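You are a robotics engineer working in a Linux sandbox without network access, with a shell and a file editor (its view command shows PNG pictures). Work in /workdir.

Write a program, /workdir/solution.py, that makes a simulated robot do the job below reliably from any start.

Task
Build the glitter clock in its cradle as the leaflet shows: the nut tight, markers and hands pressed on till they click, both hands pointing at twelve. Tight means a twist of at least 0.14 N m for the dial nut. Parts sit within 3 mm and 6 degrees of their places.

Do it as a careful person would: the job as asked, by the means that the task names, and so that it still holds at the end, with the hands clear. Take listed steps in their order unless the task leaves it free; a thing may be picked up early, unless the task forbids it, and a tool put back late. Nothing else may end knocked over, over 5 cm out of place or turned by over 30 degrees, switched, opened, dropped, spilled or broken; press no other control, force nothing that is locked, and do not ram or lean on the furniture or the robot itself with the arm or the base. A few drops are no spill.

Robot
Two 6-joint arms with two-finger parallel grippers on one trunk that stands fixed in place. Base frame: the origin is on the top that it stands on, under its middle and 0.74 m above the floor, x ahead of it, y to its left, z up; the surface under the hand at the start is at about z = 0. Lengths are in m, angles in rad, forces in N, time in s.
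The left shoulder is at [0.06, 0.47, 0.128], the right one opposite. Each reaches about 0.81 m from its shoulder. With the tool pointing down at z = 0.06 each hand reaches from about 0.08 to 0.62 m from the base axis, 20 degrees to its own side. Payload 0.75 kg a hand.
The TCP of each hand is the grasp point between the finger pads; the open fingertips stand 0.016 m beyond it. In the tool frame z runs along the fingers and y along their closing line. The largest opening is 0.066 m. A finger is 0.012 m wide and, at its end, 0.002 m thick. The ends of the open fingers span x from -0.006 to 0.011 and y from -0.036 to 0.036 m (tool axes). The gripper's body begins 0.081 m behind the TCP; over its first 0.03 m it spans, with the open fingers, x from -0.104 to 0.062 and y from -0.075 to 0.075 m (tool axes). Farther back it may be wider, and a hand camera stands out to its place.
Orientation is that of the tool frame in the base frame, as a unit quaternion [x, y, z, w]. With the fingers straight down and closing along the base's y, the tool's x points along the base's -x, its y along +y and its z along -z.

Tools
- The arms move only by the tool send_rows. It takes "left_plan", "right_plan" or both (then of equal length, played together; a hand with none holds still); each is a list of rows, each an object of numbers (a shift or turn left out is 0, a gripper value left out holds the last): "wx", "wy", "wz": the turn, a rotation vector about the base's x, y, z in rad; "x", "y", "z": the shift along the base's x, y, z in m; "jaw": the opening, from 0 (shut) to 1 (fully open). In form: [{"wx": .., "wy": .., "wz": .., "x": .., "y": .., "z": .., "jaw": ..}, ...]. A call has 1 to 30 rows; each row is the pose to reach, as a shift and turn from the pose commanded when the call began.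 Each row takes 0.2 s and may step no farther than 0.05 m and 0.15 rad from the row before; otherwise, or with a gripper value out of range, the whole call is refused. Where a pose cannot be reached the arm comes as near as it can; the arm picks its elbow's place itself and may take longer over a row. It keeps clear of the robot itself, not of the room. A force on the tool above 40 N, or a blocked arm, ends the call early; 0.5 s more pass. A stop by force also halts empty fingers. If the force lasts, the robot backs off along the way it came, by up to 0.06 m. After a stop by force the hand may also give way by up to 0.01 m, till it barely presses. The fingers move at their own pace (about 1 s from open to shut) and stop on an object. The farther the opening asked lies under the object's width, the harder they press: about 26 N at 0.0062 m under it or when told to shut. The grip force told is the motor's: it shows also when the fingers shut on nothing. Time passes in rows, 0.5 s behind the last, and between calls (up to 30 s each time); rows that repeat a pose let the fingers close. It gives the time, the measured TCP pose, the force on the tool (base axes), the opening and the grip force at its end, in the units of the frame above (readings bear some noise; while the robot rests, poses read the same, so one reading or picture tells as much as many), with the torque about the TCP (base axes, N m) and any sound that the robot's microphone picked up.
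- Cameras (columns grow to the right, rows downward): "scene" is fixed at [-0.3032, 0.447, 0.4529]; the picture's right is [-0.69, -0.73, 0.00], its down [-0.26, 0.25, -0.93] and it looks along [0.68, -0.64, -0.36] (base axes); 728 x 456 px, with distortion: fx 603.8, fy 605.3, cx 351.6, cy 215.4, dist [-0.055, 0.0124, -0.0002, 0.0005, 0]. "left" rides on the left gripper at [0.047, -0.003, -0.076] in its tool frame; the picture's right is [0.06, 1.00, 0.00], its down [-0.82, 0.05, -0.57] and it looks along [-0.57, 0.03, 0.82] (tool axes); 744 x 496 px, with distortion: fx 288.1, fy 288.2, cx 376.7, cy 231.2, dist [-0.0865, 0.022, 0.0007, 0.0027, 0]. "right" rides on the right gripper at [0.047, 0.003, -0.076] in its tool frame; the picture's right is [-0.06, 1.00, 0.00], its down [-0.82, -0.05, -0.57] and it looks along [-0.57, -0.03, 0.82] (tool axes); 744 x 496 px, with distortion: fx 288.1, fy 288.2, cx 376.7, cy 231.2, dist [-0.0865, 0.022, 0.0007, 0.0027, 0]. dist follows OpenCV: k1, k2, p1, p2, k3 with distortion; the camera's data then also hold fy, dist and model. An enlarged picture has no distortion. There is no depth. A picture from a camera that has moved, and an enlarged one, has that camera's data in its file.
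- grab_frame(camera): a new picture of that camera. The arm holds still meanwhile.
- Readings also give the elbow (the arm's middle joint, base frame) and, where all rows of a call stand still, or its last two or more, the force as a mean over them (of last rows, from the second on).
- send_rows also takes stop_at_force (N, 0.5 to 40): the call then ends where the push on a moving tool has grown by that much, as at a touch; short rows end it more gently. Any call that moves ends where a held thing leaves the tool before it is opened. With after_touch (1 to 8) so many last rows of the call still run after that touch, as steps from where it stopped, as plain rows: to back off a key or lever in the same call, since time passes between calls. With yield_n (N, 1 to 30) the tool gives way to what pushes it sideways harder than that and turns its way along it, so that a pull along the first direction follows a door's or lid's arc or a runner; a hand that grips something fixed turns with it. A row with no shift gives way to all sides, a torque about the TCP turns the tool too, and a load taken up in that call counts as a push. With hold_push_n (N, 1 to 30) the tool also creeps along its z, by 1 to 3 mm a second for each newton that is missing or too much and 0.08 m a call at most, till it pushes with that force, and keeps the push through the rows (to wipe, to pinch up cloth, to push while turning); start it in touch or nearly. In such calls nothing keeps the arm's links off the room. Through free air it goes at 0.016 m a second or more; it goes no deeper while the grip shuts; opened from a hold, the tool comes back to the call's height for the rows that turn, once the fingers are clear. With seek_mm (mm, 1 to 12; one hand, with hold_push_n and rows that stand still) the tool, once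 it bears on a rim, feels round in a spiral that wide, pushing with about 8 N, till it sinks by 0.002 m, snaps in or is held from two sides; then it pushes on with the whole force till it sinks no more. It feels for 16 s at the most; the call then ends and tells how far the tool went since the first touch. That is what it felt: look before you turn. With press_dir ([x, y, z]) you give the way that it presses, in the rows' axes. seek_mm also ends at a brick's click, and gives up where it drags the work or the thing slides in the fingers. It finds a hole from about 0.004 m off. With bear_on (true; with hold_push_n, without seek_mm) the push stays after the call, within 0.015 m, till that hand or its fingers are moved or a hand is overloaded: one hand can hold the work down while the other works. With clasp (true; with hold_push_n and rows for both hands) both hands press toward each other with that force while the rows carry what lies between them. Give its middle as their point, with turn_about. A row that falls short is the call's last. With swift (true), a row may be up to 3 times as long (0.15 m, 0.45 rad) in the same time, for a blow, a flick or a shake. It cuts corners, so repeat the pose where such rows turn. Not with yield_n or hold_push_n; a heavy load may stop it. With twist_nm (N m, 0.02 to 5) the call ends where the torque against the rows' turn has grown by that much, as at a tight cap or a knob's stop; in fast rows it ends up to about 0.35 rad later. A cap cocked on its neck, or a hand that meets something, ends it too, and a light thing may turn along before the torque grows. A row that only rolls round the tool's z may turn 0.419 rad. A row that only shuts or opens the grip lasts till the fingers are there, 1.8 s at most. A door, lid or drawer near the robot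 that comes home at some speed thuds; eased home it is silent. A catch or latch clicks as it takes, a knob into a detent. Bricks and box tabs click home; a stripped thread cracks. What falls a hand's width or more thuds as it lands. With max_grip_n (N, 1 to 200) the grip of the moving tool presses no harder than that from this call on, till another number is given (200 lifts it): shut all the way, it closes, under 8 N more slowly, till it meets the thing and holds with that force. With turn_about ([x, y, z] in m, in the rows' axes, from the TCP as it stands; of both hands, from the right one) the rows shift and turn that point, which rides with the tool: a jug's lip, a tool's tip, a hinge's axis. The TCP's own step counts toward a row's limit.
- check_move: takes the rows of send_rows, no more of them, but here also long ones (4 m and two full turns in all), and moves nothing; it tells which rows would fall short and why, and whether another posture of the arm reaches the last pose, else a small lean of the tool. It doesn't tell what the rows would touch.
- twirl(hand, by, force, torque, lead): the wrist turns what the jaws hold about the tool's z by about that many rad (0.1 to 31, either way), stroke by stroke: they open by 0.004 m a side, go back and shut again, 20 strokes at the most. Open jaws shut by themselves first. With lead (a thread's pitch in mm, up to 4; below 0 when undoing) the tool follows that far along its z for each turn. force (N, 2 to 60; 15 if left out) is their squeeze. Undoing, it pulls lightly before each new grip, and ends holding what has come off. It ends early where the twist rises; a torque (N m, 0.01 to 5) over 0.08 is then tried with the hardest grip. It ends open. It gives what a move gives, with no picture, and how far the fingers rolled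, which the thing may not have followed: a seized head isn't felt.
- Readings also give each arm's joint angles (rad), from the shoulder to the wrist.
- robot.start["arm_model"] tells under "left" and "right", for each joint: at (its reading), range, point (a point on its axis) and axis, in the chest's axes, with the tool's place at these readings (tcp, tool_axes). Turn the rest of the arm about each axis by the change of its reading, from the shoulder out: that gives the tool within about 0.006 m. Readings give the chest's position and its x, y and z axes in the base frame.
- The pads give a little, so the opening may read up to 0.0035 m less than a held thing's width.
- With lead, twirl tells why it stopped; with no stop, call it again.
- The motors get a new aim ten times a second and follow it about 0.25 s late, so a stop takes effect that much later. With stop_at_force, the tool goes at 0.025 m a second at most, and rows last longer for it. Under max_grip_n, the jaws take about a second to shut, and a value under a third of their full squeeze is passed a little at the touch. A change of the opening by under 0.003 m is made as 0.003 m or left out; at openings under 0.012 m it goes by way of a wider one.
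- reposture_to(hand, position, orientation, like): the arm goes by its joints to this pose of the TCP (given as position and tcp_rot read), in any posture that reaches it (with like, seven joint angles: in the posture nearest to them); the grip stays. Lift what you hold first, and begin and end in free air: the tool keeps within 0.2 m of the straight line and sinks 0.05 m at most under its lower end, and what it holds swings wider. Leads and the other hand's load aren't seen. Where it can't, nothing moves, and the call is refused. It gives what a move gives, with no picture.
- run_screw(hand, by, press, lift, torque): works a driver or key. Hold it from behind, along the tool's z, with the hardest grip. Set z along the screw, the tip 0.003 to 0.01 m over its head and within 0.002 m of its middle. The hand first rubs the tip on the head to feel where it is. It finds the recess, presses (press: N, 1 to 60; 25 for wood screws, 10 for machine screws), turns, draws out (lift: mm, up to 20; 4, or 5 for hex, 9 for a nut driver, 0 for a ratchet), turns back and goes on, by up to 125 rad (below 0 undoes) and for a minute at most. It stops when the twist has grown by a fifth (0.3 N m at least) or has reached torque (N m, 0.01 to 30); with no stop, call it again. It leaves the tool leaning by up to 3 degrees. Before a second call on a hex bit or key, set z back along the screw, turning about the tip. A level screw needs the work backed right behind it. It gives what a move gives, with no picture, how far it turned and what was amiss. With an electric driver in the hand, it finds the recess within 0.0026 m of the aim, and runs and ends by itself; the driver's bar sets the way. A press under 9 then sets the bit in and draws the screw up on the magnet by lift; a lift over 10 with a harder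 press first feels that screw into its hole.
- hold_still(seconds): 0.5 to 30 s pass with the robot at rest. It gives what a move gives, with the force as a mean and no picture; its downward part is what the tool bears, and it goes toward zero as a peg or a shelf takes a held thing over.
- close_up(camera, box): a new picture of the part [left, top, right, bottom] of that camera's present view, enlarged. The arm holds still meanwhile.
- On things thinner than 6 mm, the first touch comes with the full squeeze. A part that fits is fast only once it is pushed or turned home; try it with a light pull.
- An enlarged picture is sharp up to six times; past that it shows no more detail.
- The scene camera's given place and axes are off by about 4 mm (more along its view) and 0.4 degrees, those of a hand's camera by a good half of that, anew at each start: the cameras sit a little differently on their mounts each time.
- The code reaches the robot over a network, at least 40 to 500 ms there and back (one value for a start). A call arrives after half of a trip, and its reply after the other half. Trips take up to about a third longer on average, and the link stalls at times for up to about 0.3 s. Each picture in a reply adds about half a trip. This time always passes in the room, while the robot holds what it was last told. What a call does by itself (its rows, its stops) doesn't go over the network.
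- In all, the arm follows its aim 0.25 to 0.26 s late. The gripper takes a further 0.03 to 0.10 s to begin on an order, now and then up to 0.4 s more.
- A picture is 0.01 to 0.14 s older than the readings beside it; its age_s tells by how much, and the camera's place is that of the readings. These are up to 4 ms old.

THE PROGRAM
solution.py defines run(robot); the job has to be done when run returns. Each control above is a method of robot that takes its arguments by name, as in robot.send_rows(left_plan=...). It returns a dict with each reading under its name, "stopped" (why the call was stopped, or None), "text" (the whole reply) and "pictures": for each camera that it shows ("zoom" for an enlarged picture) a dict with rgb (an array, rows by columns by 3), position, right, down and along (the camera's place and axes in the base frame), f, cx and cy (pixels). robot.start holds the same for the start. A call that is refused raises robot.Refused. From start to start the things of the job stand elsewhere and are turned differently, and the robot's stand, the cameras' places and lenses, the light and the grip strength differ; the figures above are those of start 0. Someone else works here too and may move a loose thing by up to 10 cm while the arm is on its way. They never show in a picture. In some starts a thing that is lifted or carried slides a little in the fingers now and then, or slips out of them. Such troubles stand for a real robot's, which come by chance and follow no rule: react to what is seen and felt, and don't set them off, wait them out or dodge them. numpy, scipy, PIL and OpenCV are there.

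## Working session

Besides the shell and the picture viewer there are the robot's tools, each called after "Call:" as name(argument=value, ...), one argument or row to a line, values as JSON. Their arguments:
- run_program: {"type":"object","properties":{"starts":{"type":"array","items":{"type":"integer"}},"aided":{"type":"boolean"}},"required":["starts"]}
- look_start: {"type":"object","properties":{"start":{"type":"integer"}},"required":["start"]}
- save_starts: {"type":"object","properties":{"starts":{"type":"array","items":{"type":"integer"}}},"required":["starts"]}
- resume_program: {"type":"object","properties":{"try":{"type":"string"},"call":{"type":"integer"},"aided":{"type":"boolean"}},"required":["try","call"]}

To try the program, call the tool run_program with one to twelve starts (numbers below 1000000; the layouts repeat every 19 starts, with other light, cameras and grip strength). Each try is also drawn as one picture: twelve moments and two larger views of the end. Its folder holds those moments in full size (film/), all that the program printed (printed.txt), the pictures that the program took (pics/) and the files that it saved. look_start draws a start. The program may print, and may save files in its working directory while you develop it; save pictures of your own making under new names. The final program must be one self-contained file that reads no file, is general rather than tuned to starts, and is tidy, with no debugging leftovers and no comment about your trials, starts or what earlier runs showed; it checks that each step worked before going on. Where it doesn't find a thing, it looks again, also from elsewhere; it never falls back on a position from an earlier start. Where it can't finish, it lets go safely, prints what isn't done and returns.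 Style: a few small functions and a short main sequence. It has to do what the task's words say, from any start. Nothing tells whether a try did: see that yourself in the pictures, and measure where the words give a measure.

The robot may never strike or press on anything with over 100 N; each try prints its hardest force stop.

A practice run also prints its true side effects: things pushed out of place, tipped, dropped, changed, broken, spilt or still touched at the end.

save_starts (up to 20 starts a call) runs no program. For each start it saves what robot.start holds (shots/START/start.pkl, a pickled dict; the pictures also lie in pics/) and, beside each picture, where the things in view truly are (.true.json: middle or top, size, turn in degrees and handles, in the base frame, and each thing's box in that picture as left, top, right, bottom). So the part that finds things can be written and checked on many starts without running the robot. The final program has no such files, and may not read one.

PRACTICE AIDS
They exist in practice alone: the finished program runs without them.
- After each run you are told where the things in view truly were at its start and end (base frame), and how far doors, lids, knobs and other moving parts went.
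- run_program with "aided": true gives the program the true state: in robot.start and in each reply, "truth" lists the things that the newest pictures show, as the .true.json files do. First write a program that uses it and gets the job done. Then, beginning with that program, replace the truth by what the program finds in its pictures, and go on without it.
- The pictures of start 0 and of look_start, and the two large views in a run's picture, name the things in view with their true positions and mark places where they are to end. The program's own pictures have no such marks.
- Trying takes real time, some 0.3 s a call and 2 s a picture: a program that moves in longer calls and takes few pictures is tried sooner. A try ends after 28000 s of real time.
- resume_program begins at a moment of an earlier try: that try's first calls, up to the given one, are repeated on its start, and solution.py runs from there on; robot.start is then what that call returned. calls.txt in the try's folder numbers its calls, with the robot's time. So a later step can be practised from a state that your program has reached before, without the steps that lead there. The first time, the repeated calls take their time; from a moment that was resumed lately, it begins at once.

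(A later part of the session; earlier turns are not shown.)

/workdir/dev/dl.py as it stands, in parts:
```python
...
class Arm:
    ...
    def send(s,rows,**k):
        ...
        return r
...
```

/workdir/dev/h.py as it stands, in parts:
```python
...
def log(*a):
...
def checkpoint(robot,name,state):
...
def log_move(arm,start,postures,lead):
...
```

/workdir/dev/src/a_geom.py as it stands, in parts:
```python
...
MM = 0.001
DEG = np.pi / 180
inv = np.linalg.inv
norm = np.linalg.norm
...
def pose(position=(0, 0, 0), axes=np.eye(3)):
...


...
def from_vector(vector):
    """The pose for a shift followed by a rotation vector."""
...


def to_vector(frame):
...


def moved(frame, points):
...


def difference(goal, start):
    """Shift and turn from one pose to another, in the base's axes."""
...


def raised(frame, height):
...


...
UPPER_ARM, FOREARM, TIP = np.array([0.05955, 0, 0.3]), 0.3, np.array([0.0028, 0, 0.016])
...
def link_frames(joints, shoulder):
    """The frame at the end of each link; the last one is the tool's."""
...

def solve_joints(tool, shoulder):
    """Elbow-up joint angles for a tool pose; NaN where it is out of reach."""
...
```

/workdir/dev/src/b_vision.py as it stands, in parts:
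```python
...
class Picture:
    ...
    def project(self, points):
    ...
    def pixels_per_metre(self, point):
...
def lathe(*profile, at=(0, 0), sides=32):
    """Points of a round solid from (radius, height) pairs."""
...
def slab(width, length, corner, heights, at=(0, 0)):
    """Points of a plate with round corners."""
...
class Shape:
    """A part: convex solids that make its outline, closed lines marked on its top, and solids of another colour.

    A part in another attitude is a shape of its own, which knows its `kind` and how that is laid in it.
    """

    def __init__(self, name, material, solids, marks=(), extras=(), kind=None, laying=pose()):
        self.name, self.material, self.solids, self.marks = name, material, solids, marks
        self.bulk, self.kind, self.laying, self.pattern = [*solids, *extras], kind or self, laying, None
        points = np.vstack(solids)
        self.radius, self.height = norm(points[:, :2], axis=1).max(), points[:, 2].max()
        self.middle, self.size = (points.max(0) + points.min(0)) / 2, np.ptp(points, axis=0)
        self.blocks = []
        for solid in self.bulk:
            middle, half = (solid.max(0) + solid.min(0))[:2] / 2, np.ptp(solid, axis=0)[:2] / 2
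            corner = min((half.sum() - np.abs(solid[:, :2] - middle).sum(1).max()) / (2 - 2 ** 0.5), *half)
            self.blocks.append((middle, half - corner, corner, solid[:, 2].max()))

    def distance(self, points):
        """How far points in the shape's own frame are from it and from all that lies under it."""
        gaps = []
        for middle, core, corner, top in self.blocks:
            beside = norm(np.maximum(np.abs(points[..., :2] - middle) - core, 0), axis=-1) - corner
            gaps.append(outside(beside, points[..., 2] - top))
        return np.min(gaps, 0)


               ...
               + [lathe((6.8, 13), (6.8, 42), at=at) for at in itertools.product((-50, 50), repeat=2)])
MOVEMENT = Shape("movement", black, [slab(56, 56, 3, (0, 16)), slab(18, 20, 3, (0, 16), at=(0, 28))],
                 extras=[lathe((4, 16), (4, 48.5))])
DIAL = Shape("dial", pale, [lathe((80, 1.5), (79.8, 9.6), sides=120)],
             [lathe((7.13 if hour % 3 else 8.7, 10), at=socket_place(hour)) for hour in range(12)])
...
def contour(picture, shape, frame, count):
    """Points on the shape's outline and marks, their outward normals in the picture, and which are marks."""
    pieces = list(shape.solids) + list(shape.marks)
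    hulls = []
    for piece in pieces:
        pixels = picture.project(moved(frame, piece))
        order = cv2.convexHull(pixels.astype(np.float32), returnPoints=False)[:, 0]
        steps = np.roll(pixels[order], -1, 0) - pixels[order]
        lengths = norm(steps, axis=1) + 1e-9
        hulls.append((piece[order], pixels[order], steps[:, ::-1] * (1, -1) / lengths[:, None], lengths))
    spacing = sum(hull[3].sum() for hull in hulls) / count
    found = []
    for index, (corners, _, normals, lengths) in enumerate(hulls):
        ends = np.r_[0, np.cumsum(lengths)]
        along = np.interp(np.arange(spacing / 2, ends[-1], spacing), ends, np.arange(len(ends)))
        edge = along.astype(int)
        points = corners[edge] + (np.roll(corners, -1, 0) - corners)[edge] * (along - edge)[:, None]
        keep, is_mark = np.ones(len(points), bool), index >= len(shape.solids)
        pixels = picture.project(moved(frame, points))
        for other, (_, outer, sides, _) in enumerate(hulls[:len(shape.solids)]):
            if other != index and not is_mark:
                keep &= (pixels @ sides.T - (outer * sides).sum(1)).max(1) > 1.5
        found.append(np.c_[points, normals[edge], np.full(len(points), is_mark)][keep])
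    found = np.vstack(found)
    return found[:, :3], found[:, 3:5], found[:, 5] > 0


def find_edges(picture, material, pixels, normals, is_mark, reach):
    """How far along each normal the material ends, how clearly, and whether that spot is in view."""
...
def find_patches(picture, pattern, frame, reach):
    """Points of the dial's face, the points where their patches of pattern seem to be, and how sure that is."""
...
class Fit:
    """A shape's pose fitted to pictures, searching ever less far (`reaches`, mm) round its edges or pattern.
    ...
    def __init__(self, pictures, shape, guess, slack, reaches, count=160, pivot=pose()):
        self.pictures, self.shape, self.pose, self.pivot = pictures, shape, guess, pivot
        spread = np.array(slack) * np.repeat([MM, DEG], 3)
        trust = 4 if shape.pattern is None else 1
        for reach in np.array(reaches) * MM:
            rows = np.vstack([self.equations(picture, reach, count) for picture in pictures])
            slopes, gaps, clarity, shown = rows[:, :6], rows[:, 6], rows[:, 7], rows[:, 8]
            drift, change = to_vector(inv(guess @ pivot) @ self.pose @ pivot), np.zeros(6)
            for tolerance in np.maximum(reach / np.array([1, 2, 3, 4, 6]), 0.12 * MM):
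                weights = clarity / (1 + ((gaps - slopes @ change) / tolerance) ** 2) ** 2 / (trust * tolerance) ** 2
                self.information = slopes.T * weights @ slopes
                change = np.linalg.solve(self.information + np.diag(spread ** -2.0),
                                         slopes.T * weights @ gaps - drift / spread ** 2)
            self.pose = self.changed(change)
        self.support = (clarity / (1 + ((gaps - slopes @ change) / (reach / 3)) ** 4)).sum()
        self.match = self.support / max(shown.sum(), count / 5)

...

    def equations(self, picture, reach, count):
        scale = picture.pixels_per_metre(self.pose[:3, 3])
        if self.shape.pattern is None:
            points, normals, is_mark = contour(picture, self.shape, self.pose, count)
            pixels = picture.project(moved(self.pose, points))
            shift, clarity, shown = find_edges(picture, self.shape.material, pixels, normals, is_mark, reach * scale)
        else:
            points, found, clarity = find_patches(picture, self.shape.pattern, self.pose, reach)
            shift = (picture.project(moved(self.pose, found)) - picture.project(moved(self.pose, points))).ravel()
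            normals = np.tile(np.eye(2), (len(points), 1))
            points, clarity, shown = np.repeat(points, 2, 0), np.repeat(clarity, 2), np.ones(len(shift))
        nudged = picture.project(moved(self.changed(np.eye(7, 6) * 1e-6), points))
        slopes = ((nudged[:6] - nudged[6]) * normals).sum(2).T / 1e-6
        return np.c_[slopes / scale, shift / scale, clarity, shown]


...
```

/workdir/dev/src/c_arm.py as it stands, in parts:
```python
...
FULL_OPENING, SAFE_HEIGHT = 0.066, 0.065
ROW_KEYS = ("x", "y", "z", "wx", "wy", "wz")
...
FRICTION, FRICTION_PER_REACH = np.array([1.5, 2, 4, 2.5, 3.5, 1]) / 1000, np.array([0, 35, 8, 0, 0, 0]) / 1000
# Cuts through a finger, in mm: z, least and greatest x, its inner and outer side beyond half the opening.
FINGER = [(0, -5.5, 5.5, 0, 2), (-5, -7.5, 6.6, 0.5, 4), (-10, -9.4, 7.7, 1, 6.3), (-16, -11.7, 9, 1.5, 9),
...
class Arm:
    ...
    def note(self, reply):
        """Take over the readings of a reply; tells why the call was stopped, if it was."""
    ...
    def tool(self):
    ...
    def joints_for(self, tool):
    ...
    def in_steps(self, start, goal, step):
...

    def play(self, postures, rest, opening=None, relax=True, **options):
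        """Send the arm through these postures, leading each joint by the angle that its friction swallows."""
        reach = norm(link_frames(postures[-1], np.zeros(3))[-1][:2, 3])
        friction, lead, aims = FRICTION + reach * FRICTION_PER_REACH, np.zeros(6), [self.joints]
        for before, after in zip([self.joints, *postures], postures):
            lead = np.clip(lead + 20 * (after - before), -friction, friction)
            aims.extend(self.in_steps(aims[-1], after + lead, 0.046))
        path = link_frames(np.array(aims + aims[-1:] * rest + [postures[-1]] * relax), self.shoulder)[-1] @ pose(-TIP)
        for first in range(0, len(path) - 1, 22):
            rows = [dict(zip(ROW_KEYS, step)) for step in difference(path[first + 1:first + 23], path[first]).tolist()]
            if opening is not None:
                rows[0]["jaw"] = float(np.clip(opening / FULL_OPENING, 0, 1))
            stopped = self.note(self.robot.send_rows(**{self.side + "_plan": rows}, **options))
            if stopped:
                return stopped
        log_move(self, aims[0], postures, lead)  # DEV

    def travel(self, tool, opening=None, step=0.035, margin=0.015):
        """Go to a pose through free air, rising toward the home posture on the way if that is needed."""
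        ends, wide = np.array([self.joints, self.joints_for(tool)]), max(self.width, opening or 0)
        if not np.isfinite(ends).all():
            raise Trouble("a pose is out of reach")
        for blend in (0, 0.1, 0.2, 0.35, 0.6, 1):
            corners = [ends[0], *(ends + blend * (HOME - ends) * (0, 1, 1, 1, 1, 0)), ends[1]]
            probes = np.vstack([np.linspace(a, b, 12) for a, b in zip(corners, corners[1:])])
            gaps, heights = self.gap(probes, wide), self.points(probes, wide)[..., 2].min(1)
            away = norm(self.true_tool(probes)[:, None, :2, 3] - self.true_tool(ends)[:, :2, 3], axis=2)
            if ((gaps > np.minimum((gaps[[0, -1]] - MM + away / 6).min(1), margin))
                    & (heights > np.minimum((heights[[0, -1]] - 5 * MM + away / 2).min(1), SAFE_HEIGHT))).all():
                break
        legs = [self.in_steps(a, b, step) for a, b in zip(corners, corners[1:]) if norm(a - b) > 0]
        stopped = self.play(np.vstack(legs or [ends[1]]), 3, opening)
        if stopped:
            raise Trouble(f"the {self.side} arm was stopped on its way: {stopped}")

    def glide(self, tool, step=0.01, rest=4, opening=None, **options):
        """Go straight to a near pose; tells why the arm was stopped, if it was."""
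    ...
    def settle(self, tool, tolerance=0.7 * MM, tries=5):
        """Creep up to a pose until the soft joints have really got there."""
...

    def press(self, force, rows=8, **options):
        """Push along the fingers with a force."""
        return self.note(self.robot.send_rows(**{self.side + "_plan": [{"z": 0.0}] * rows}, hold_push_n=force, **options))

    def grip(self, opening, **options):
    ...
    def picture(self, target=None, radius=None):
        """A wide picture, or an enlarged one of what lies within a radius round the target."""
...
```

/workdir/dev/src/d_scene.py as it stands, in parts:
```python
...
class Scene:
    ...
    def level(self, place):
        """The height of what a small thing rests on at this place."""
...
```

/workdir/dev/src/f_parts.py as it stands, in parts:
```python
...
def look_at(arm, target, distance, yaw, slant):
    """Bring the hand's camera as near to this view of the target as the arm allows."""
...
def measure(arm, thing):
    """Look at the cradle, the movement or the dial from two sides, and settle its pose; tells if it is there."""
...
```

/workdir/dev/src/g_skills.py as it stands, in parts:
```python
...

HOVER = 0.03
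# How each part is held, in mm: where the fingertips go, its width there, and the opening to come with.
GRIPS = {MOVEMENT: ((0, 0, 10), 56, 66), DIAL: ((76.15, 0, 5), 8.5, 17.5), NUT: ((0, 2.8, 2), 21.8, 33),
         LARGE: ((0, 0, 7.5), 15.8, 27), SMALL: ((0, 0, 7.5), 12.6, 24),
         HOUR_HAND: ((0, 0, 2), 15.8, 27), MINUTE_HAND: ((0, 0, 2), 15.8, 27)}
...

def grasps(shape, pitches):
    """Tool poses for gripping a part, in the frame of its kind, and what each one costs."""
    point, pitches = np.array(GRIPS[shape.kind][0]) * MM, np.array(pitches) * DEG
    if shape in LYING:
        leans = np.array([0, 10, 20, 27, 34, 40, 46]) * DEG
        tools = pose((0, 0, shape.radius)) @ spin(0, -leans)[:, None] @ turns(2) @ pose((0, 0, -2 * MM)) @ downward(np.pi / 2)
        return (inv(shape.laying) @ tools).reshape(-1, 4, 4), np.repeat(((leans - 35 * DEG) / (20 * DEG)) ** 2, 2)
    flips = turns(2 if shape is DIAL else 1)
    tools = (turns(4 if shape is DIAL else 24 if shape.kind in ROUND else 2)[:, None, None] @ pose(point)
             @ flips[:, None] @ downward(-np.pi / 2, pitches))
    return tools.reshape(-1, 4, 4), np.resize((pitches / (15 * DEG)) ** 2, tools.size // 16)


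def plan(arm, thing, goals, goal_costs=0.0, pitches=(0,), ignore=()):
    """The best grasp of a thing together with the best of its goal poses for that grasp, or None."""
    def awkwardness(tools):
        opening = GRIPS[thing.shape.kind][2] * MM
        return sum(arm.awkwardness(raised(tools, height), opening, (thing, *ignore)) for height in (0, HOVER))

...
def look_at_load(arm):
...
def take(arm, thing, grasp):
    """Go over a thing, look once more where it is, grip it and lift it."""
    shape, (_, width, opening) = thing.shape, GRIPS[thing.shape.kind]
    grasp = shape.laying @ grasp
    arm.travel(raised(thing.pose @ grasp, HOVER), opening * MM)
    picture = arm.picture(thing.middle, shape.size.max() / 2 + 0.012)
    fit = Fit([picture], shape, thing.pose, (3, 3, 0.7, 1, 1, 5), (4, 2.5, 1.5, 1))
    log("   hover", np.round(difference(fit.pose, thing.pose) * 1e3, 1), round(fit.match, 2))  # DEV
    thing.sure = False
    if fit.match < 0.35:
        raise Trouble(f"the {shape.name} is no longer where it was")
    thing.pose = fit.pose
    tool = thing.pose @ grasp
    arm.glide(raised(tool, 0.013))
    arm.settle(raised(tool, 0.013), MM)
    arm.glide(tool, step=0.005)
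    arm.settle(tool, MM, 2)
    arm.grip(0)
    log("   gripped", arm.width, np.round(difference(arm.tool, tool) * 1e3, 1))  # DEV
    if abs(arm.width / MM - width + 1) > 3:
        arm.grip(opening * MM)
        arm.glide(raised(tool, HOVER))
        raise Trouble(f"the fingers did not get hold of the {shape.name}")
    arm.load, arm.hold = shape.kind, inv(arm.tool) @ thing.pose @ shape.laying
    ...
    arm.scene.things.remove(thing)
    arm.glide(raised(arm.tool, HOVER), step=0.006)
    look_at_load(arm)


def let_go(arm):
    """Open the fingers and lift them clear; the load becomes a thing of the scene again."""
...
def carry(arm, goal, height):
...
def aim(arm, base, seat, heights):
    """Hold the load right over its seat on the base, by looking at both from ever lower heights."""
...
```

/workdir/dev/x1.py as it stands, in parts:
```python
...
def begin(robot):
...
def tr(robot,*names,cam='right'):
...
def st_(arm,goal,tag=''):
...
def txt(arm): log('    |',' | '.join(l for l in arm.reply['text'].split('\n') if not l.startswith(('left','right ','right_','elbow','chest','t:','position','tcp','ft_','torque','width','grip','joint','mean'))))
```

```bash
cd /workdir/dev/src; python3 - <<'E'
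import re
s=open('c_arm.py').read()
s=s.replace('''        path = link_frames(np.array(aims + aims[-1:] * rest + [postures[-1]] * relax), self.shoulder)[-1] @ pose(-TIP)
        for first in range(0, len(path) - 1, 22):
            rows = [dict(zip(ROW_KEYS, step)) for step in difference(path[first + 1:first + 23], path[first]).tolist()]
            if opening is not None:
                rows[0]["jaw"] = float(np.clip(opening / FULL_OPENING, 0, 1))
            stopped = self.note(self.robot.send_rows(**{self.side + "_plan": rows}, **options))
            if stopped:
                return stopped
        log_move(self, aims[0], postures, lead)  # DEV
''','''        return self.send(aims + aims[-1:] * rest + [postures[-1]], opening, **options)
''')
s=s.replace('''    def play(self, postures, rest, opening=None, relax=True, **options):''','''    def send(self, aims, opening=None, **options):
        """Send these joint aims, of which the first is the present one; tells why the arm was stopped, if it was."""
        path = link_frames(np.array(aims), self.shoulder)[-1] @ pose(-TIP)
        for first in range(0, len(path) - 1, 22):
            rows = [dict(zip(ROW_KEYS, step)) for step in difference(path[first + 1:first + 23], path[first]).tolist()]
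            if opening is not None:
                rows[0]["jaw"] = float(np.clip(opening / FULL_OPENING, 0, 1))
            stopped = self.note(self.robot.send_rows(**{self.side + "_plan": rows}, **options))
            if stopped:
                return stopped

    def play(self, postures, rest, opening=None, **options):''')
s=s.replace('''    def press(self, force, rows=8, **options):
        """Push along the fingers with a force."""
        return self.note(self.robot.send_rows(**{self.side + "_plan": [{"z": 0.0}] * rows}, hold_push_n=force, **options))
''','''    def push(self, force, stroke=0.0):
        """Press straight down and ease off again, by aiming the soft shoulder and elbow past the touch."""
        reach = norm(self.reading[:2, 3] - self.shoulder[:2])
        sunk = solve_joints(raised(self.reading, -stroke), self.shoulder) - self.joints
        shares = np.array([0, 0.3, 0.55, 0.75, 0.9, 1, 1, 1, 1, 0.6, 0.3, 0, 0, 0])[:, None]
        return self.send(self.joints + shares * (sunk + force * reach * GIVE))
''')
s=s.replace('''# Cuts through a finger''','''# How far each joint's aim must lead, per N m at the shoulder, for a push straight down.
GIVE = np.array([0, 1, 0.37, 0, 0, 0]) / 215
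# Cuts through a finger''')
s=s.replace("np.linspace(a, b, 12) for a, b in zip(corners, corners[1:])","self.in_steps(a, b, 0.008) for a, b in zip([ends[0], *corners], corners)")
open('c_arm.py','w').write(s)
s=open('b_vision.py').read()
s=s.replace('''    spacing = sum(hull[3].sum() for hull in hulls) / count
''','''    spacing = sum(hull[3].sum() for hull in hulls) / count
''')
open('b_vision.py','w').write(s)
s=open('g_skills.py').read()
s=s.replace('''HOVER = 0.03
''','')
s=s.replace('''def grasps(''','''def hover(shape):
    """How far over its grip the fingers are well clear of a part."""
    return max(np.vstack(shape.bulk)[:, 2].max() - GRIPS[shape.kind][0][2] * MM, 0.008) + 0.02


def grasps(''')
s=s.replace("for height in (0, HOVER))","for height in (0, hover(thing.shape)))")
s=s.replace("raised(thing.pose @ grasp, HOVER)","raised(thing.pose @ grasp, hover(shape))").replace("raised(tool, HOVER)","raised(tool, hover(shape))")
s=s.replace('''    arm.glide(raised(arm.tool, HOVER), step=0.006)
    look_at_load''','''    arm.glide(raised(arm.tool, 0.03), step=0.006)
    look_at_load''').replace("arm.glide(raised(arm.tool, HOVER), step=0.006)\n    return thing","arm.glide(raised(arm.tool, hover(thing.shape)), step=0.006)\n    return thing")
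open('g_skills.py','w').write(s)
E
grep -n HOVER *.py; cd /workdir; cat > solution.py <<'E'
import sys; sys.path.insert(0,'/workdir/dev')
from x1 import *
np.set_printoptions(linewidth=200,formatter={'float':lambda v:f'{v:5.1f}'})
def run(robot):
    robot,name,st=begin(robot); globals().update(st)
    seat=pose((0,0,.0293)); g,goal=plan(R,movement,(cradle.pose@seat)[None],ignore=(cradle,))
    take(R,movement,g); carry(R,goal,.04); aim(R,cradle,seat,(.03,.012))
    for k in range(4):
        goal=cradle.pose@seat
        R.settle(raised(goal,.0085)@inv(R.hold),.45*MM,10); st_(R,goal,'rim')
        R.glide(raised(goal,-.001)@inv(R.hold),step=.003); st_(R,goal,'down')
        if difference(R.tool@R.hold,goal)[2]<.003: break
        R.glide(raised(goal,.012)@inv(R.hold),step=.003); aim(R,cradle,seat,(.012,))
    R.push(10); st_(R,goal,'pushed'); txt(R)
    mv=st['movement']=let_go(R); tr(robot,'movement','cradle'); log(mv.place*1e3,cradle.place*1e3)
    R.picture(mv.place+(0,0,.03),.04)
    checkpoint(robot,'seated',st)
    log(measure(R,dial))
    seat=pose((0,0,.016)); g,goal=plan(R,dial,(mv.pose@seat)[None],ignore=(cradle,mv)); log(to_vector(g))
    take(R,dial,g); log('hold',to_vector(R.hold@g)*1e3)
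    R.glide(raised(R.tool,.02)); look_at_load(R)
    carry(R,goal,.055); look_at_load(R); R.picture()
    checkpoint(robot,'dialover',st)
    tr(robot,'movement','cradle','dial')
E
```

```text
(no output)
```

Call:
resume_program(
  try="020_start0",
  call=60,
  aided=true,
)

```text
start 0: the program ran to its end; ended at 235 s after 59 calls; force stops 0; side effects: ck dial is still touched; picture: runs/027_start0/film.png
truly, at the start (base frame, m): clock cradle middle [0.404, -0.241, 0.021], turned -178.0 degrees; clock movement middle [0.113, -0.256, 0.024], turned -76.0 degrees; glitter clock dial middle [0.408, -0.453, 0.05], turned -84.0 degrees; dial nut middle [0.437, -0.04, 0.005], turned -122.0 degrees; small hour marker middle [0.192, 0.111, 0.007], turned 105.0 degrees; small hour marker middle [0.308, 0.034, 0.012], turned -90.0 degrees; large hour marker middle [0.308, 0.079, 0.012], turned -90.0 degrees; small hour marker middle [0.353, 0.034, 0.012], turned -90.0 degrees; small hour marker middle [0.263, -0.011, 0.012], turned -90.0 degrees; large hour marker middle [0.308, -0.056, 0.012], turned -90.0 degrees; small hour marker middle [0.236, -0.134, 0.007], turned 20.0 degrees; small hour marker middle [0.308, -0.011, 0.012], turned -90.0 degrees; large hour marker middle [0.317, -0.142, 0.008], turned 90.0 degrees; small hour marker middle [0.482, 0.025, 0.007], turned -17.0 degrees; small hour marker middle [0.278, -0.198, 0.007], turned -131.0 degrees; large hour marker middle [0.113, -0.051, 0.008], turned 40.0 degrees
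truly, at the end (base frame, m): clock cradle middle [0.404, -0.241, 0.021], turned -178.0 degrees; clock movement middle [0.404, -0.246, 0.057], turned -177.0 degrees; glitter clock dial middle [0.405, -0.243, 0.105], turned -177.0 degrees; dial nut middle [0.437, -0.04, 0.005], turned -122.0 degrees; small hour marker middle [0.192, 0.111, 0.007], turned 105.0 degrees; small hour marker middle [0.308, 0.034, 0.012], turned -90.0 degrees; large hour marker middle [0.308, 0.079, 0.012], turned -90.0 degrees; small hour marker middle [0.353, 0.034, 0.012], turned -90.0 degrees; small hour marker middle [0.263, -0.011, 0.012], turned -90.0 degrees; large hour marker middle [0.308, -0.056, 0.012], turned -90.0 degrees; small hour marker middle [0.236, -0.134, 0.007], turned 20.0 degrees; small hour marker middle [0.308, -0.011, 0.012], turned -90.0 degrees; large hour marker middle [0.317, -0.142, 0.008], turned 90.0 degrees; small hour marker middle [0.482, 0.025, 0.007], turned -17.0 degrees; small hour marker middle [0.278, -0.198, 0.007], turned -131.0 degrees; large hour marker middle [0.113, -0.051, 0.008], turned 40.0 degrees
```

```bash
cd /workdir; cat runs/027*/log.txt | cut -c1-200; cat runs/027*/printed.txt
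```

```text
RESTORED /workdir/dev/cp/020_start0_measured.npy 0.0008000000000000229
  plan movement right 0.4
  pic 1 call 62 t 123.1
   hover [  0.0   0.3   0.0   0.8  -1.6  -0.1] 0.71
   settle [  0.3   1.2  -1.9  -4.6   5.0  -1.3]
   settle [ -0.0   1.0   1.4   4.1  -2.1   4.7]
   settle [  1.4   1.1   0.7   6.1  -1.9  -5.2]
   settle [ -0.8  -1.8  -0.8  -2.2   1.3   2.7]
   settle [ -0.2   0.0   0.4  -1.8  -2.6   0.7]
   settle [ -0.6  -0.2  -1.7  -4.3   3.4  -1.0]
   gripped 0.0549 [  0.3   0.6   1.7   6.3  -3.2   1.0]
  pic 2 call 71 t 142.3
   hold [ -0.6  -0.2   0.3   1.5   3.0  -1.6] 0.93 0.0549
   settle [  0.1  -1.3  -5.6  25.0  -0.1  -1.6]
   settle [ -0.1   0.1   1.6  -0.3  -2.6  -1.5]
  pic 3 call 75 t 152.0
   hold [  0.0   0.0   0.1  -1.9  -1.9  -0.1] 0.58 0.0549
  pic 4 call 76 t 152.0
   aim [  0.2  -0.3  -0.1  -0.1   0.4   0.6] 0.68 41
   settle [  0.1  -0.2 -16.5  -2.2  -4.1  -1.0]
   settle [  1.5   0.1  -1.7  -0.7   0.1  -0.6]
   settle [  1.3   0.8   0.6   3.6  -4.1  -3.4]
   settle [ -1.0  -1.7   0.0  -6.3   5.8   2.2]
   settle [ -0.3   1.1  -0.4   3.6   1.6   0.8]
  pic 5 call 82 t 163.0
   hold [ -0.0   0.1   0.1  -1.5  -0.6  -1.8] 0.56 0.0549
  pic 6 call 83 t 163.0
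   aim [ -0.1   0.3   0.1   0.6   0.5  -1.2] 0.75 45
   settle [  0.0   0.5  -0.3  -2.0  -2.2  -2.2]
   settle [  0.0   0.5  -3.8  -2.0  -2.2  -2.2]
   settle [  1.2   1.4   1.1   5.1  -6.5  -2.1]
   settle [ -1.8  -1.4  -0.8  -4.8   6.3   4.9]
   settle [ -0.8  -0.1  -0.6  -0.5   2.0  -3.5]
   settle [ -0.5  -0.3  -0.6  -0.5  -0.8  -0.7]
   settle [  0.4   0.4   1.4  -0.5   2.0  -0.6]
   settle [  1.3   0.2   0.6   5.0  -6.5   5.0]
   settle [ -0.3  -1.0   0.6  -0.6   2.0   2.2]
   settle [  0.4  -0.1   0.4  -0.6  -3.6   2.1]
   rim off [ -0.4   0.1   8.1   0.6   3.6  -2.1] F [  2.7   2.3   0.0] T [-0.18, 0.13, -0.01] w 0.0549 t 180.3
   down off [  0.1   0.5   2.9   4.6  -9.2   7.6] F [  1.1   0.9   3.0] T [-0.07, -0.07, 0.02] w 0.0549 t 182.9
   pushed off [ -0.0  -0.3   2.5   7.4  -3.6   7.6] F [-3.21, -1.35, -0.56] T [0.05, -0.16, -0.03] w 0.0549 t 186.2
    | 
   TRUTH clock cradle [0.404, -0.241, 0.021] -178.0 0 [0.0, 0.042]
   TRUTH clock movement [0.404, -0.246, 0.057] -177.0 8 [0.029, 0.086]
[409.0 -240.0  32.0] [409.0 -239.7   0.2]
  pic 7 call 97 t 192.6
CHECKPOINT seated call 98 t 194.8
  pic 8 call 101 t 201.2
  pic 9 call 102 t 201.2
  pic 10 call 104 t 207.1
  pic 11 call 105 t 207.1
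  measured dial [413.8 -452.2  44.7] -83.6 0.8
True
  plan dial right 0.0
[  0.0   0.1   0.0  -3.1   0.0   0.0]
  pic 12 call 107 t 212.0
   hover [ -0.3  -0.3   0.1  -1.3   1.7  -0.0] 0.58
   settle [  0.7   0.3   0.6   0.4  -3.5  -0.9]
   settle [ -0.3  -0.7  -1.0   0.2   4.9  -2.1]
   gripped 0.0078 [  0.3   0.6   1.0  -1.6  -6.4   2.1]
  pic 13 call 112 t 222.6
   hold [ -0.2  -0.4   0.3  78.2   5.3  -2.6] 0.58 0.0078
hold [  0.4  -0.5   1.3  72.0   2.9  -0.6]
  pic 14 call 114 t 225.8
   hold [  0.0   0.0   0.0   2.5  -0.6   0.3] 0.58 0.0078
  pic 15 call 116 t 231.7
   hold [ -0.1  -0.0  -0.1   3.6  -0.0  -1.6] 0.83 0.0078
  pic 16 call 117 t 231.7
CHECKPOINT dialover call 118 t 234.3
   TRUTH clock cradle [0.404, -0.241, 0.021] -178.0 0 [0.0, 0.042]
   TRUTH clock movement [0.404, -0.246, 0.057] -177.0 8 [0.029, 0.086]
   TRUTH glitter clock dial [0.405, -0.243, 0.105] -177.0 3 [0.094, 0.116]
   TRUTH dial nut [0.437, -0.04, 0.005] -122.0 0 [0.0, 0.009]
```

```bash
cd /workdir/dev; export OMP_NUM_THREADS=1; python3 o.py 027 2 640 6 7 15 16
```

```text
(no output)
```

View /tmp/m1.png

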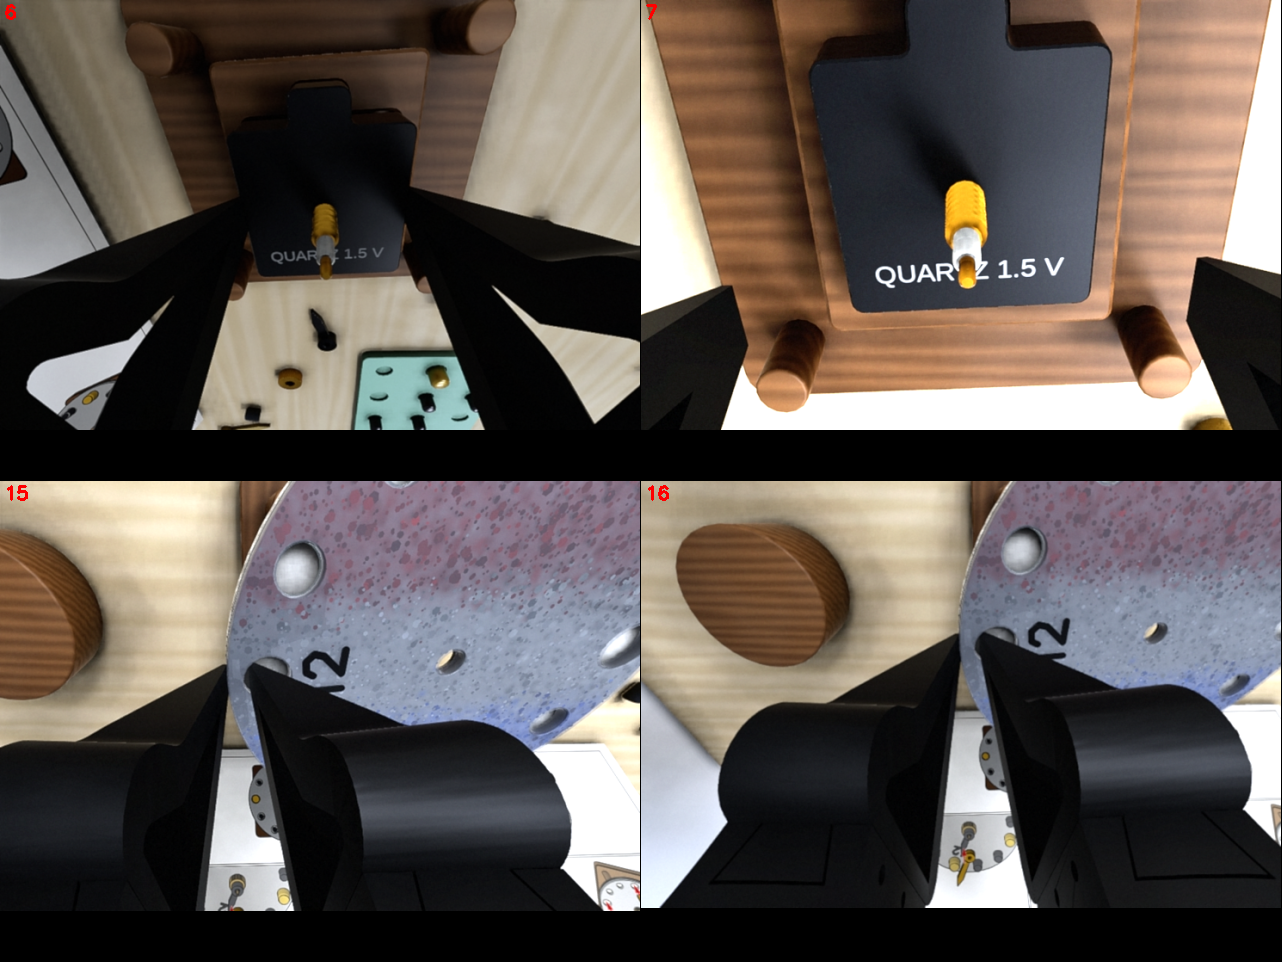

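```bash
cd /workdir/dev/src; python3 - <<'E'
s=open('c_arm.py').read()
s=s.replace('''    def push(self''','''    def feel(self, tools):
        """Go through poses that something may keep the hand from, and stop pressing on it afterwards."""
        joints = self.joints_for(tools)
        self.play(joints, 3)
        self.send([joints[-1], self.joints])

    def push(self''')
open('c_arm.py','w').write(s)
s=open('b_vision.py').read()
s=s.replace('''DIAL = Shape(''','''SHAFT = Shape("shaft", gold, [lathe((4, 16), (4, 33.3), (3.3, 34)), lathe((1.5, 42.5), (1.5, 48), (1, 48.5))])
DIAL = Shape(''')
open('b_vision.py','w').write(s)
s=open('g_skills.py').read()
s+='''

def lower(arm, goal, radius=0.0):
    """Lower the load into its seat; with a radius it first circles on the rim that it hangs on."""
    tool = goal @ inv(arm.hold)
    height = (arm.tool - tool)[2, 3] - 2 * MM
    circle = [(radius * np.cos(turn), radius * np.sin(turn), height) for turn in np.arange(0, 7.1, 0.5) if radius]
    arm.feel(pose(circle + [(0, 0, z) for z in np.linspace(height, -MM, int(abs(height) / (3 * MM)) + 2)]) @ tool)
    log("   lower", radius, np.round(difference(arm.tool, tool) * 1e3, 1), arm.force)  # DEV
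    return (arm.tool - tool)[2, 3]
'''
open('g_skills.py','w').write(s)
E
cd /workdir; cat > solution.py <<'E'
import sys; sys.path.insert(0,'/workdir/dev')
from x1 import *
np.set_printoptions(linewidth=200,formatter={'float':lambda v:f'{v:5.1f}'})
import builtins; _l=builtins.log; builtins.log=lambda *a: None if a[0] in('   settle',) else _l(*a)
def run(robot):
    robot,name,st=begin(robot); globals().update(st)
    seat=pose((0,0,.0293))
    for off in((0,1.3),(1.5,0),(-1.5,-1.5),(0,-2.2),(0,0)):
        goal=pose((off[0]*MM,off[1]*MM,0))@cradle.pose@seat; log(off)
        R.settle(raised(goal,.0085)@inv(R.hold),.5*MM,6); st_(R,goal,'rim')
        for r in(0,2,3):
            if lower(R,goal,r*MM)<.0012: break
        tr(robot,'movement','cradle')
        if off==(0,0): break
        R.glide(raised(R.tool,.012),step=.003); aim(R,cradle,seat,(.012,))
    R.push(10); st_(R,goal,'pushed')
    mv=st['movement']=let_go(R); tr(robot,'movement','cradle'); log(mv.place*1e3,cradle.place*1e3)
    P=[]
    for yaw in(-55,55):
        look_at(R,mv.middle,.16,yaw*DEG,30); P.append(R.picture(mv.middle+(0,0,.015),.045))
    for shape in(SHAFT,MOVEMENT):
        f=Fit(P,shape,mv.pose,(3,3,3,5,5,1 if shape is SHAFT else 5),(4,2,1,.5)); log(shape.name,difference(f.pose,mv.pose)*1e3,f.match)
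    checkpoint(robot,'seated',st)
E
```

```text
(no output)
```

Call:
resume_program(
  try="021_start0",
  call=85,
  aided=true,
)

```text
start 0: the program ran to its end; ended at 348 s after 91 calls; force stops 0; side effects: none; picture: runs/028_start0/film.png
truly, at the start (base frame, m): clock cradle middle [0.404, -0.241, 0.021], turned -178.0 degrees; clock movement middle [0.113, -0.256, 0.024], turned -76.0 degrees; glitter clock dial middle [0.408, -0.453, 0.05], turned -84.0 degrees; dial nut middle [0.437, -0.04, 0.005], turned -122.0 degrees; small hour marker middle [0.192, 0.111, 0.007], turned 105.0 degrees; small hour marker middle [0.308, 0.034, 0.012], turned -90.0 degrees; large hour marker middle [0.308, 0.079, 0.012], turned -90.0 degrees; small hour marker middle [0.353, 0.034, 0.012], turned -90.0 degrees; small hour marker middle [0.263, -0.011, 0.012], turned -90.0 degrees; large hour marker middle [0.308, -0.056, 0.012], turned -90.0 degrees; small hour marker middle [0.236, -0.134, 0.007], turned 20.0 degrees; small hour marker middle [0.308, -0.011, 0.012], turned -90.0 degrees; large hour marker middle [0.317, -0.142, 0.008], turned 90.0 degrees; small hour marker middle [0.482, 0.025, 0.007], turned -17.0 degrees; small hour marker middle [0.278, -0.198, 0.007], turned -131.0 degrees; large hour marker middle [0.113, -0.051, 0.008], turned 40.0 degrees
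truly, at the end (base frame, m): clock cradle middle [0.403, -0.241, 0.021], turned -178.0 degrees; clock movement middle [0.403, -0.246, 0.053], turned -178.0 degrees; glitter clock dial middle [0.408, -0.453, 0.05], turned -84.0 degrees; dial nut middle [0.437, -0.04, 0.005], turned -122.0 degrees; small hour marker middle [0.192, 0.111, 0.007], turned 105.0 degrees; small hour marker middle [0.308, 0.034, 0.012], turned -90.0 degrees; large hour marker middle [0.308, 0.079, 0.012], turned -90.0 degrees; small hour marker middle [0.353, 0.034, 0.012], turned -90.0 degrees; small hour marker middle [0.263, -0.011, 0.012], turned -90.0 degrees; large hour marker middle [0.308, -0.056, 0.012], turned -90.0 degrees; small hour marker middle [0.236, -0.134, 0.007], turned 20.0 degrees; small hour marker middle [0.308, -0.011, 0.012], turned -90.0 degrees; large hour marker middle [0.317, -0.142, 0.008], turned 90.0 degrees; small hour marker middle [0.482, 0.025, 0.007], turned -17.0 degrees; small hour marker middle [0.278, -0.198, 0.007], turned -131.0 degrees; large hour marker middle [0.113, -0.051, 0.008], turned 40.0 degrees
```

```bash
cd /workdir; cat runs/028*/log.txt | cut -c1-200; cat runs/028*/printed.txt
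```

```text
RESTORED /workdir/dev/cp/021_start0_over.npy 0.0003000000000000502
(0, 1.3)
   rim off [ -1.5   0.4   9.3  -1.0   4.7   1.9] F [ -3.0  -2.3  -2.0] T [0.07, -0.18, 0.02] w 0.0549 t 179.9
   lower 0.0 [  1.2  -0.0   5.5   4.5 -12.3  -6.8] [  1.1   0.0   1.5]
   lower 0.002 [  0.2  -0.5  -0.8   3.1   0.3  -1.1] [  2.8   1.8  -0.6]
   TRUTH clock cradle [0.405, -0.241, 0.021] -178.0 0 [0.0, 0.042]
   TRUTH clock movement [0.405, -0.246, 0.053] -178.0 0 [0.029, 0.078]
  pic 1 call 100 t 196.5
   hold [ -0.1   0.0  -0.1   2.2  -6.6  -0.0] 0.53 0.0549
  pic 2 call 101 t 196.5
   aim [ -0.1  -0.3  -0.0   0.5  -0.2  -1.1] 0.61 37
(1.5, 0)
   rim off [  0.1  -0.0   8.6   2.3   2.9  -2.6] F [ -0.5   0.2   0.3] T [-0.06, 0.16, 0.0] w 0.0549 t 209.4
   lower 0.0 [  1.8   1.4   5.2   5.0 -16.9  -5.6] [  0.3   0.2  -1.1]
   lower 0.002 [  2.3   1.8   4.4   2.2 -14.1   0.1] [ -1.9  -2.1   0.3]
   lower 0.003 [  2.4   1.9   4.3   7.9  -8.5   0.1] [ -3.8  -2.0   0.8]
   TRUTH clock cradle [0.404, -0.241, 0.021] -178.0 0 [0.0, 0.042]
   TRUTH clock movement [0.408, -0.245, 0.06] -178.0 2 [0.034, 0.085]
  pic 3 call 120 t 236.2
   hold [  0.0  -0.0  -0.6  10.7  12.3  -5.3] 0.43 0.0549
  pic 4 call 121 t 236.2
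   aim [  0.3   0.0  -0.1  -0.4   0.0  -0.7] 0.66 39
(-1.5, -1.5)
   rim off [  0.1  -0.3   8.3  -0.7   0.0   6.2] F [ -0.2   0.2   0.1] T [-0.03, 0.19, 0.01] w 0.0549 t 247.2
   lower 0.0 [  0.9   1.8   2.5   7.7  -5.7  -2.5] [  0.0   1.1   1.0]
   lower 0.002 [  1.9   0.2   2.5   0.6  -7.1   1.8] [  3.3   1.9   2.3]
   lower 0.003 [  0.2   0.5   2.4  -2.2  -4.1  -2.4] [ -1.6  -1.2  -2.5]
   TRUTH clock cradle [0.403, -0.241, 0.021] -178.0 0 [0.0, 0.042]
   TRUTH clock movement [0.403, -0.246, 0.057] -178.0 8 [0.029, 0.086]
  pic 5 call 136 t 267.7
   hold [  1.5   0.1   0.3   5.0  38.9   5.8] 0.36 0.0549
  pic 6 call 137 t 267.7
   aim [ -1.6  -0.5  -0.1  -1.0   0.4   2.9] 0.76 45
(0, -2.2)
   rim off [  1.2   1.2   8.4   6.6  -4.5  -2.5] F [  0.7   0.1  -0.8] T [0.01, -0.05, -0.05] w 0.0549 t 290.6
   lower 0.0 [  0.2   0.7   1.9   0.9  -4.3  -5.4] [  1.1   0.6  -0.3]
   lower 0.002 [  0.2   1.2   1.8   3.7  -4.6   3.1] [ -0.1  -0.9   0.7]
   lower 0.003 [ -0.1  -0.0   2.0   3.7   1.2  -5.3] [  0.1   1.0  -0.4]
   TRUTH clock cradle [0.403, -0.241, 0.021] -178.0 0 [0.0, 0.042]
   TRUTH clock movement [0.404, -0.246, 0.058] -178.0 8 [0.029, 0.086]
  pic 7 call 160 t 315.2
   hold [  0.6  -0.0   0.2  -1.7   4.9  -1.2] 0.37 0.0549
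  pic 8 call 161 t 315.2
   aim [ -0.2   0.3   0.1   0.6   0.5   0.9] 0.66 40
(0, 0)
   rim off [ -0.0   0.4   9.4  -0.3   0.8  -0.4] F [ -0.6   0.6  -1.3] T [-0.08, 0.05, 0.02] w 0.0549 t 320.1
   lower 0.0 [  0.7  -0.0   1.2   1.0  -3.5  -2.1] [ -0.7  -1.0   1.2]
   TRUTH clock cradle [0.403, -0.241, 0.021] -178.0 0 [0.0, 0.042]
   TRUTH clock movement [0.404, -0.243, 0.057] -178.0 7 [0.029, 0.085]
   pushed off [  0.8  -0.0   1.2  -0.4  -4.9  -2.2] F [0.01, -0.29, 0.38] T [0.05, 0.03, 0.0] w 0.0549 t 327.4
   TRUTH clock cradle [0.403, -0.241, 0.021] -178.0 0 [0.0, 0.042]
   TRUTH clock movement [0.403, -0.246, 0.053] -178.0 0 [0.029, 0.078]
[408.6 -240.2  30.4] [407.8 -240.1  -0.1]
  pic 9 call 173 t 340.5
  pic 10 call 175 t 345.8
shaft [ -0.3   0.5  -0.8  -3.0   3.0   0.0] 0.5493846462836418
movement [ -0.5   0.7  -1.3   1.8   6.0   1.1] 0.44827257652430874
CHECKPOINT seated call 176 t 347.5
```

```bash
cd /workdir/dev/src; python3 - <<'E'
s=open('b_vision.py').read()
s=s.replace('''SHAFT = Shape("shaft", gold, [lathe((4, 16), (4, 33.3), (3.3, 34)), lathe((1.5, 42.5), (1.5, 48), (1, 48.5))])
''','')
s=s.replace('''MOVEMENT = Shape("movement", black, [slab(56, 56, 3, (0, 16)), slab(18, 20, 3, (0, 16), at=(0, 28))],
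                 extras=[lathe((4, 16), (4, 48.5))])''','''SHAFT = Shape("shaft", gold, [lathe((4, 16), (4, 33.3), (3.3, 34)), lathe((1.5, 42.5), (1.5, 48), (1, 48.5))])
MOVEMENT = Shape("movement", black, [slab(56, 56, 3, (0, 16)), slab(18, 20, 3, (0, 16), at=(0, 28))], extras=[SHAFT])''')
s=s.replace("and solids of another colour.","and pieces of another colour.")
s=s.replace('''        self.bulk, self.kind, self.laying, self.pattern = [*solids, *extras], kind or self, laying, None
''','''        self.extras, self.kind, self.laying, self.pattern = extras, kind or self, laying, None
        self.bulk = [solid for piece in (self, *extras) for solid in piece.solids]
''')
s=s.replace('''        for reach in np.array(reaches) * MM:
            rows = np.vstack([self.equations(picture, reach, count) for picture in pictures])''','''        pieces = [(shape, count)] + [(extra, count / 3) for extra in shape.extras]
        for reach in np.array(reaches) * MM:
            rows = np.vstack([self.equations(picture, reach, *piece) for picture in pictures for piece in pieces])''')
s=s.replace('''    def equations(self, picture, reach, count):
        scale = picture.pixels_per_metre(self.pose[:3, 3])
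        if self.shape.pattern is None:
            points, normals, is_mark = contour(picture, self.shape, self.pose, count)
            pixels = picture.project(moved(self.pose, points))
            shift, clarity, shown = find_edges(picture, self.shape.material, pixels, normals, is_mark, reach * scale)
        else:
            points, found, clarity = find_patches(picture, self.shape.pattern, self.pose, reach)''','''    def equations(self, picture, reach, shape, count):
        scale = picture.pixels_per_metre(self.pose[:3, 3])
        if shape.pattern is None:
            points, normals, is_mark = contour(picture, shape, self.pose, count)
            pixels = picture.project(moved(self.pose, points))
            shift, clarity, shown = find_edges(picture, shape.material, pixels, normals, is_mark, reach * scale)
        else:
            points, found, clarity = find_patches(picture, shape.pattern, self.pose, reach)''')
open('b_vision.py','w').write(s)
s=open('g_skills.py').read()
s+='''

def tip_in(arm, goal):
    """Put the movement into its pocket corner first, and slide it against the walls there as it comes level."""
    aside, heights, tilts = np.array([(2, 14, 5), (2, 11, 5), (2, 8.5, 5), (2, 6.2, 5), (2, 6.2, 5), (0, 6.2, 5), (-1.5, 6.2, 5),
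                                      (-1.5, 5, 4), (-1.7, 3.5, 2.7), (-2, 2, 1.3), (-2, 0.5, 0), (-2, -1, 0)]).T
    tools = goal @ from_vector(np.c_[aside * MM, aside * MM, heights * MM, tilts * DEG, -tilts * DEG, 0 * tilts]) @ inv(arm.hold)
    arm.settle(tools[0])
    arm.feel(tools[1:])
    log("   tipped", np.round(difference(arm.tool @ arm.hold, goal) * 1e3, 1), arm.force)  # DEV
'''
open('g_skills.py','w').write(s)
E
cd /workdir; cat > solution.py <<'E'
import sys; sys.path.insert(0,'/workdir/dev')
from x1 import *
np.set_printoptions(linewidth=200,formatter={'float':lambda v:f'{v:5.1f}'})
import builtins; _l=builtins.log; builtins.log=lambda *a: None if a[0] in('   settle',) else _l(*a)
def run(robot):
    robot,name,st=begin(robot); globals().update(st)
    seat=pose((0,0,.0293))
    for off in((0,1.2),(1.2,0),(-1,-1),(1,-1),(-1,1),(0,0)):
        goal=pose((off[0]*MM,off[1]*MM,0))@cradle.pose@seat; log(off)
        tip_in(R,goal)
        tr(robot,'movement','cradle')
        if off==(0,0): break
        R.glide(raised(R.tool,.012),step=.003); aim(R,cradle,seat,(.012,))
    mv=st['movement']=let_go(R); tr(robot,'movement','cradle'); log(mv.place*1e3,cradle.place*1e3)
    P=[]
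    for yaw in(-55,55):
        look_at(R,mv.middle,.16,yaw*DEG,30); P.append(R.picture(mv.middle+(0,0,.015),.045))
    f=Fit(P,MOVEMENT,mv.pose,(3,3,3,5,5,5),(4,2,1,.5)); log(difference(f.pose,mv.pose)*1e3,f.match,to_vector(inv(cradle.pose)@f.pose)*1e3); mv.pose=f.pose
    checkpoint(robot,'seated',st)
E
```

```text
(no output)
```

Call:
resume_program(
  try="021_start0",
  call=85,
  aided=true,
)

```text
start 0: the program ran to its end; ended at 313 s after 79 calls; force stops 0; side effects: none; picture: runs/029_start0/film.png
truly, at the start (base frame, m): clock cradle middle [0.404, -0.241, 0.021], turned -178.0 degrees; clock movement middle [0.113, -0.256, 0.024], turned -76.0 degrees; glitter clock dial middle [0.408, -0.453, 0.05], turned -84.0 degrees; dial nut middle [0.437, -0.04, 0.005], turned -122.0 degrees; small hour marker middle [0.192, 0.111, 0.007], turned 105.0 degrees; small hour marker middle [0.308, 0.034, 0.012], turned -90.0 degrees; large hour marker middle [0.308, 0.079, 0.012], turned -90.0 degrees; small hour marker middle [0.353, 0.034, 0.012], turned -90.0 degrees; small hour marker middle [0.263, -0.011, 0.012], turned -90.0 degrees; large hour marker middle [0.308, -0.056, 0.012], turned -90.0 degrees; small hour marker middle [0.236, -0.134, 0.007], turned 20.0 degrees; small hour marker middle [0.308, -0.011, 0.012], turned -90.0 degrees; large hour marker middle [0.317, -0.142, 0.008], turned 90.0 degrees; small hour marker middle [0.482, 0.025, 0.007], turned -17.0 degrees; small hour marker middle [0.278, -0.198, 0.007], turned -131.0 degrees; large hour marker middle [0.113, -0.051, 0.008], turned 40.0 degrees
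truly, at the end (base frame, m): clock cradle middle [0.412, -0.234, 0.021], turned -178.0 degrees; clock movement middle [0.413, -0.239, 0.053], turned -178.0 degrees; glitter clock dial middle [0.408, -0.453, 0.05], turned -84.0 degrees; dial nut middle [0.437, -0.04, 0.005], turned -122.0 degrees; small hour marker middle [0.192, 0.111, 0.007], turned 105.0 degrees; small hour marker middle [0.308, 0.034, 0.012], turned -90.0 degrees; large hour marker middle [0.308, 0.079, 0.012], turned -90.0 degrees; small hour marker middle [0.353, 0.034, 0.012], turned -90.0 degrees; small hour marker middle [0.263, -0.011, 0.012], turned -90.0 degrees; large hour marker middle [0.308, -0.056, 0.012], turned -90.0 degrees; small hour marker middle [0.236, -0.134, 0.007], turned 20.0 degrees; small hour marker middle [0.308, -0.011, 0.012], turned -90.0 degrees; large hour marker middle [0.317, -0.142, 0.008], turned 90.0 degrees; small hour marker middle [0.482, 0.025, 0.007], turned -17.0 degrees; small hour marker middle [0.278, -0.198, 0.007], turned -131.0 degrees; large hour marker middle [0.113, -0.051, 0.008], turned 40.0 degrees
```

```bash
cd /workdir; cat runs/029*/log.txt | cut -c1-200 | grep -v ' pic '; cat runs/029*/printed.txt
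```

```text
RESTORED /workdir/dev/cp/021_start0_over.npy 0.0003000000000000502
(0, 1.2)
   tipped [  1.8   1.5  -1.1  -2.5   3.3  -3.9] [ -0.3   0.3   1.7]
   TRUTH clock cradle [0.406, -0.239, 0.021] -178.0 0 [0.0, 0.042]
   TRUTH clock movement [0.406, -0.244, 0.053] -178.0 0 [0.029, 0.078]
   hold [  0.0  -0.0  -0.1   2.7   1.9   0.2] 0.52 0.0549
   aim [  1.3   1.1   0.0  -0.9   0.2  -3.2] 0.67 40
(1.2, 0)
   tipped [  0.9   2.7  -1.0  -1.9   4.5  -3.7] [ -1.9   0.0  -0.7]
   TRUTH clock cradle [0.407, -0.238, 0.021] -178.0 0 [0.0, 0.042]
   TRUTH clock movement [0.408, -0.243, 0.053] -178.0 0 [0.029, 0.078]
   hold [  0.0  -0.0   0.0   1.5  -4.0   1.0] 0.53 0.0549
   aim [  1.8   1.6   0.0  -0.3   0.1  -4.0] 0.65 39
(-1, -1)
   tipped [  2.1   2.5  -1.0  -0.4   3.1  -0.7] [ -5.0  -2.4  -0.4]
   TRUTH clock cradle [0.408, -0.238, 0.021] -178.0 0 [0.0, 0.042]
   TRUTH clock movement [0.409, -0.242, 0.053] -178.0 0 [0.029, 0.078]
   hold [  0.0   0.0  -0.1  -0.3  -4.4  -1.5] 0.52 0.0549
   aim [  1.3   0.5   0.0  -0.4  -0.2  -0.3] 0.62 37
(1, -1)
   tipped [  1.0   2.8  -1.0   5.8   2.3  -4.5] [  3.6   2.4   1.6]
   TRUTH clock cradle [0.41, -0.237, 0.021] -179.0 0 [0.0, 0.042]
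   TRUTH clock movement [0.411, -0.242, 0.053] -179.0 0 [0.029, 0.078]
   hold [ -0.0  -0.0   0.1   0.2  -2.5   1.0] 0.52 0.0549
   aim [  1.3   0.6   0.1   0.3   0.2  -4.8] 0.63 38
(-1, 1)
   tipped [  2.6   1.7  -1.3   0.9   0.6   0.7] [ -1.8  -1.0  -0.3]
   TRUTH clock cradle [0.411, -0.235, 0.021] -178.0 0 [0.0, 0.042]
   TRUTH clock movement [0.412, -0.24, 0.053] -178.0 0 [0.029, 0.078]
   hold [  0.0   0.0  -0.2  -2.2  -2.8  -3.3] 0.55 0.0549
   aim [  1.2   1.5  -0.3   0.3   0.3   2.9] 0.68 41
(0, 0)
   tipped [  1.4   2.4  -1.2   1.9  -1.5  -0.3] [  0.1  -0.1   1.8]
   TRUTH clock cradle [0.412, -0.234, 0.021] -178.0 0 [0.0, 0.042]
   TRUTH clock movement [0.413, -0.239, 0.053] -178.0 0 [0.029, 0.078]
   TRUTH clock cradle [0.412, -0.234, 0.021] -178.0 0 [0.0, 0.042]
   TRUTH clock movement [0.413, -0.239, 0.053] -178.0 0 [0.029, 0.078]
[417.6 -232.0  28.1] [416.2 -234.4   0.0]
[ -0.2  -0.9   0.9  -4.6   0.9  -0.7] 0.41642227310545615 [ -1.2  -1.5  29.0   2.7   0.6  -1.0]
CHECKPOINT seated call 164 t 313.2
```

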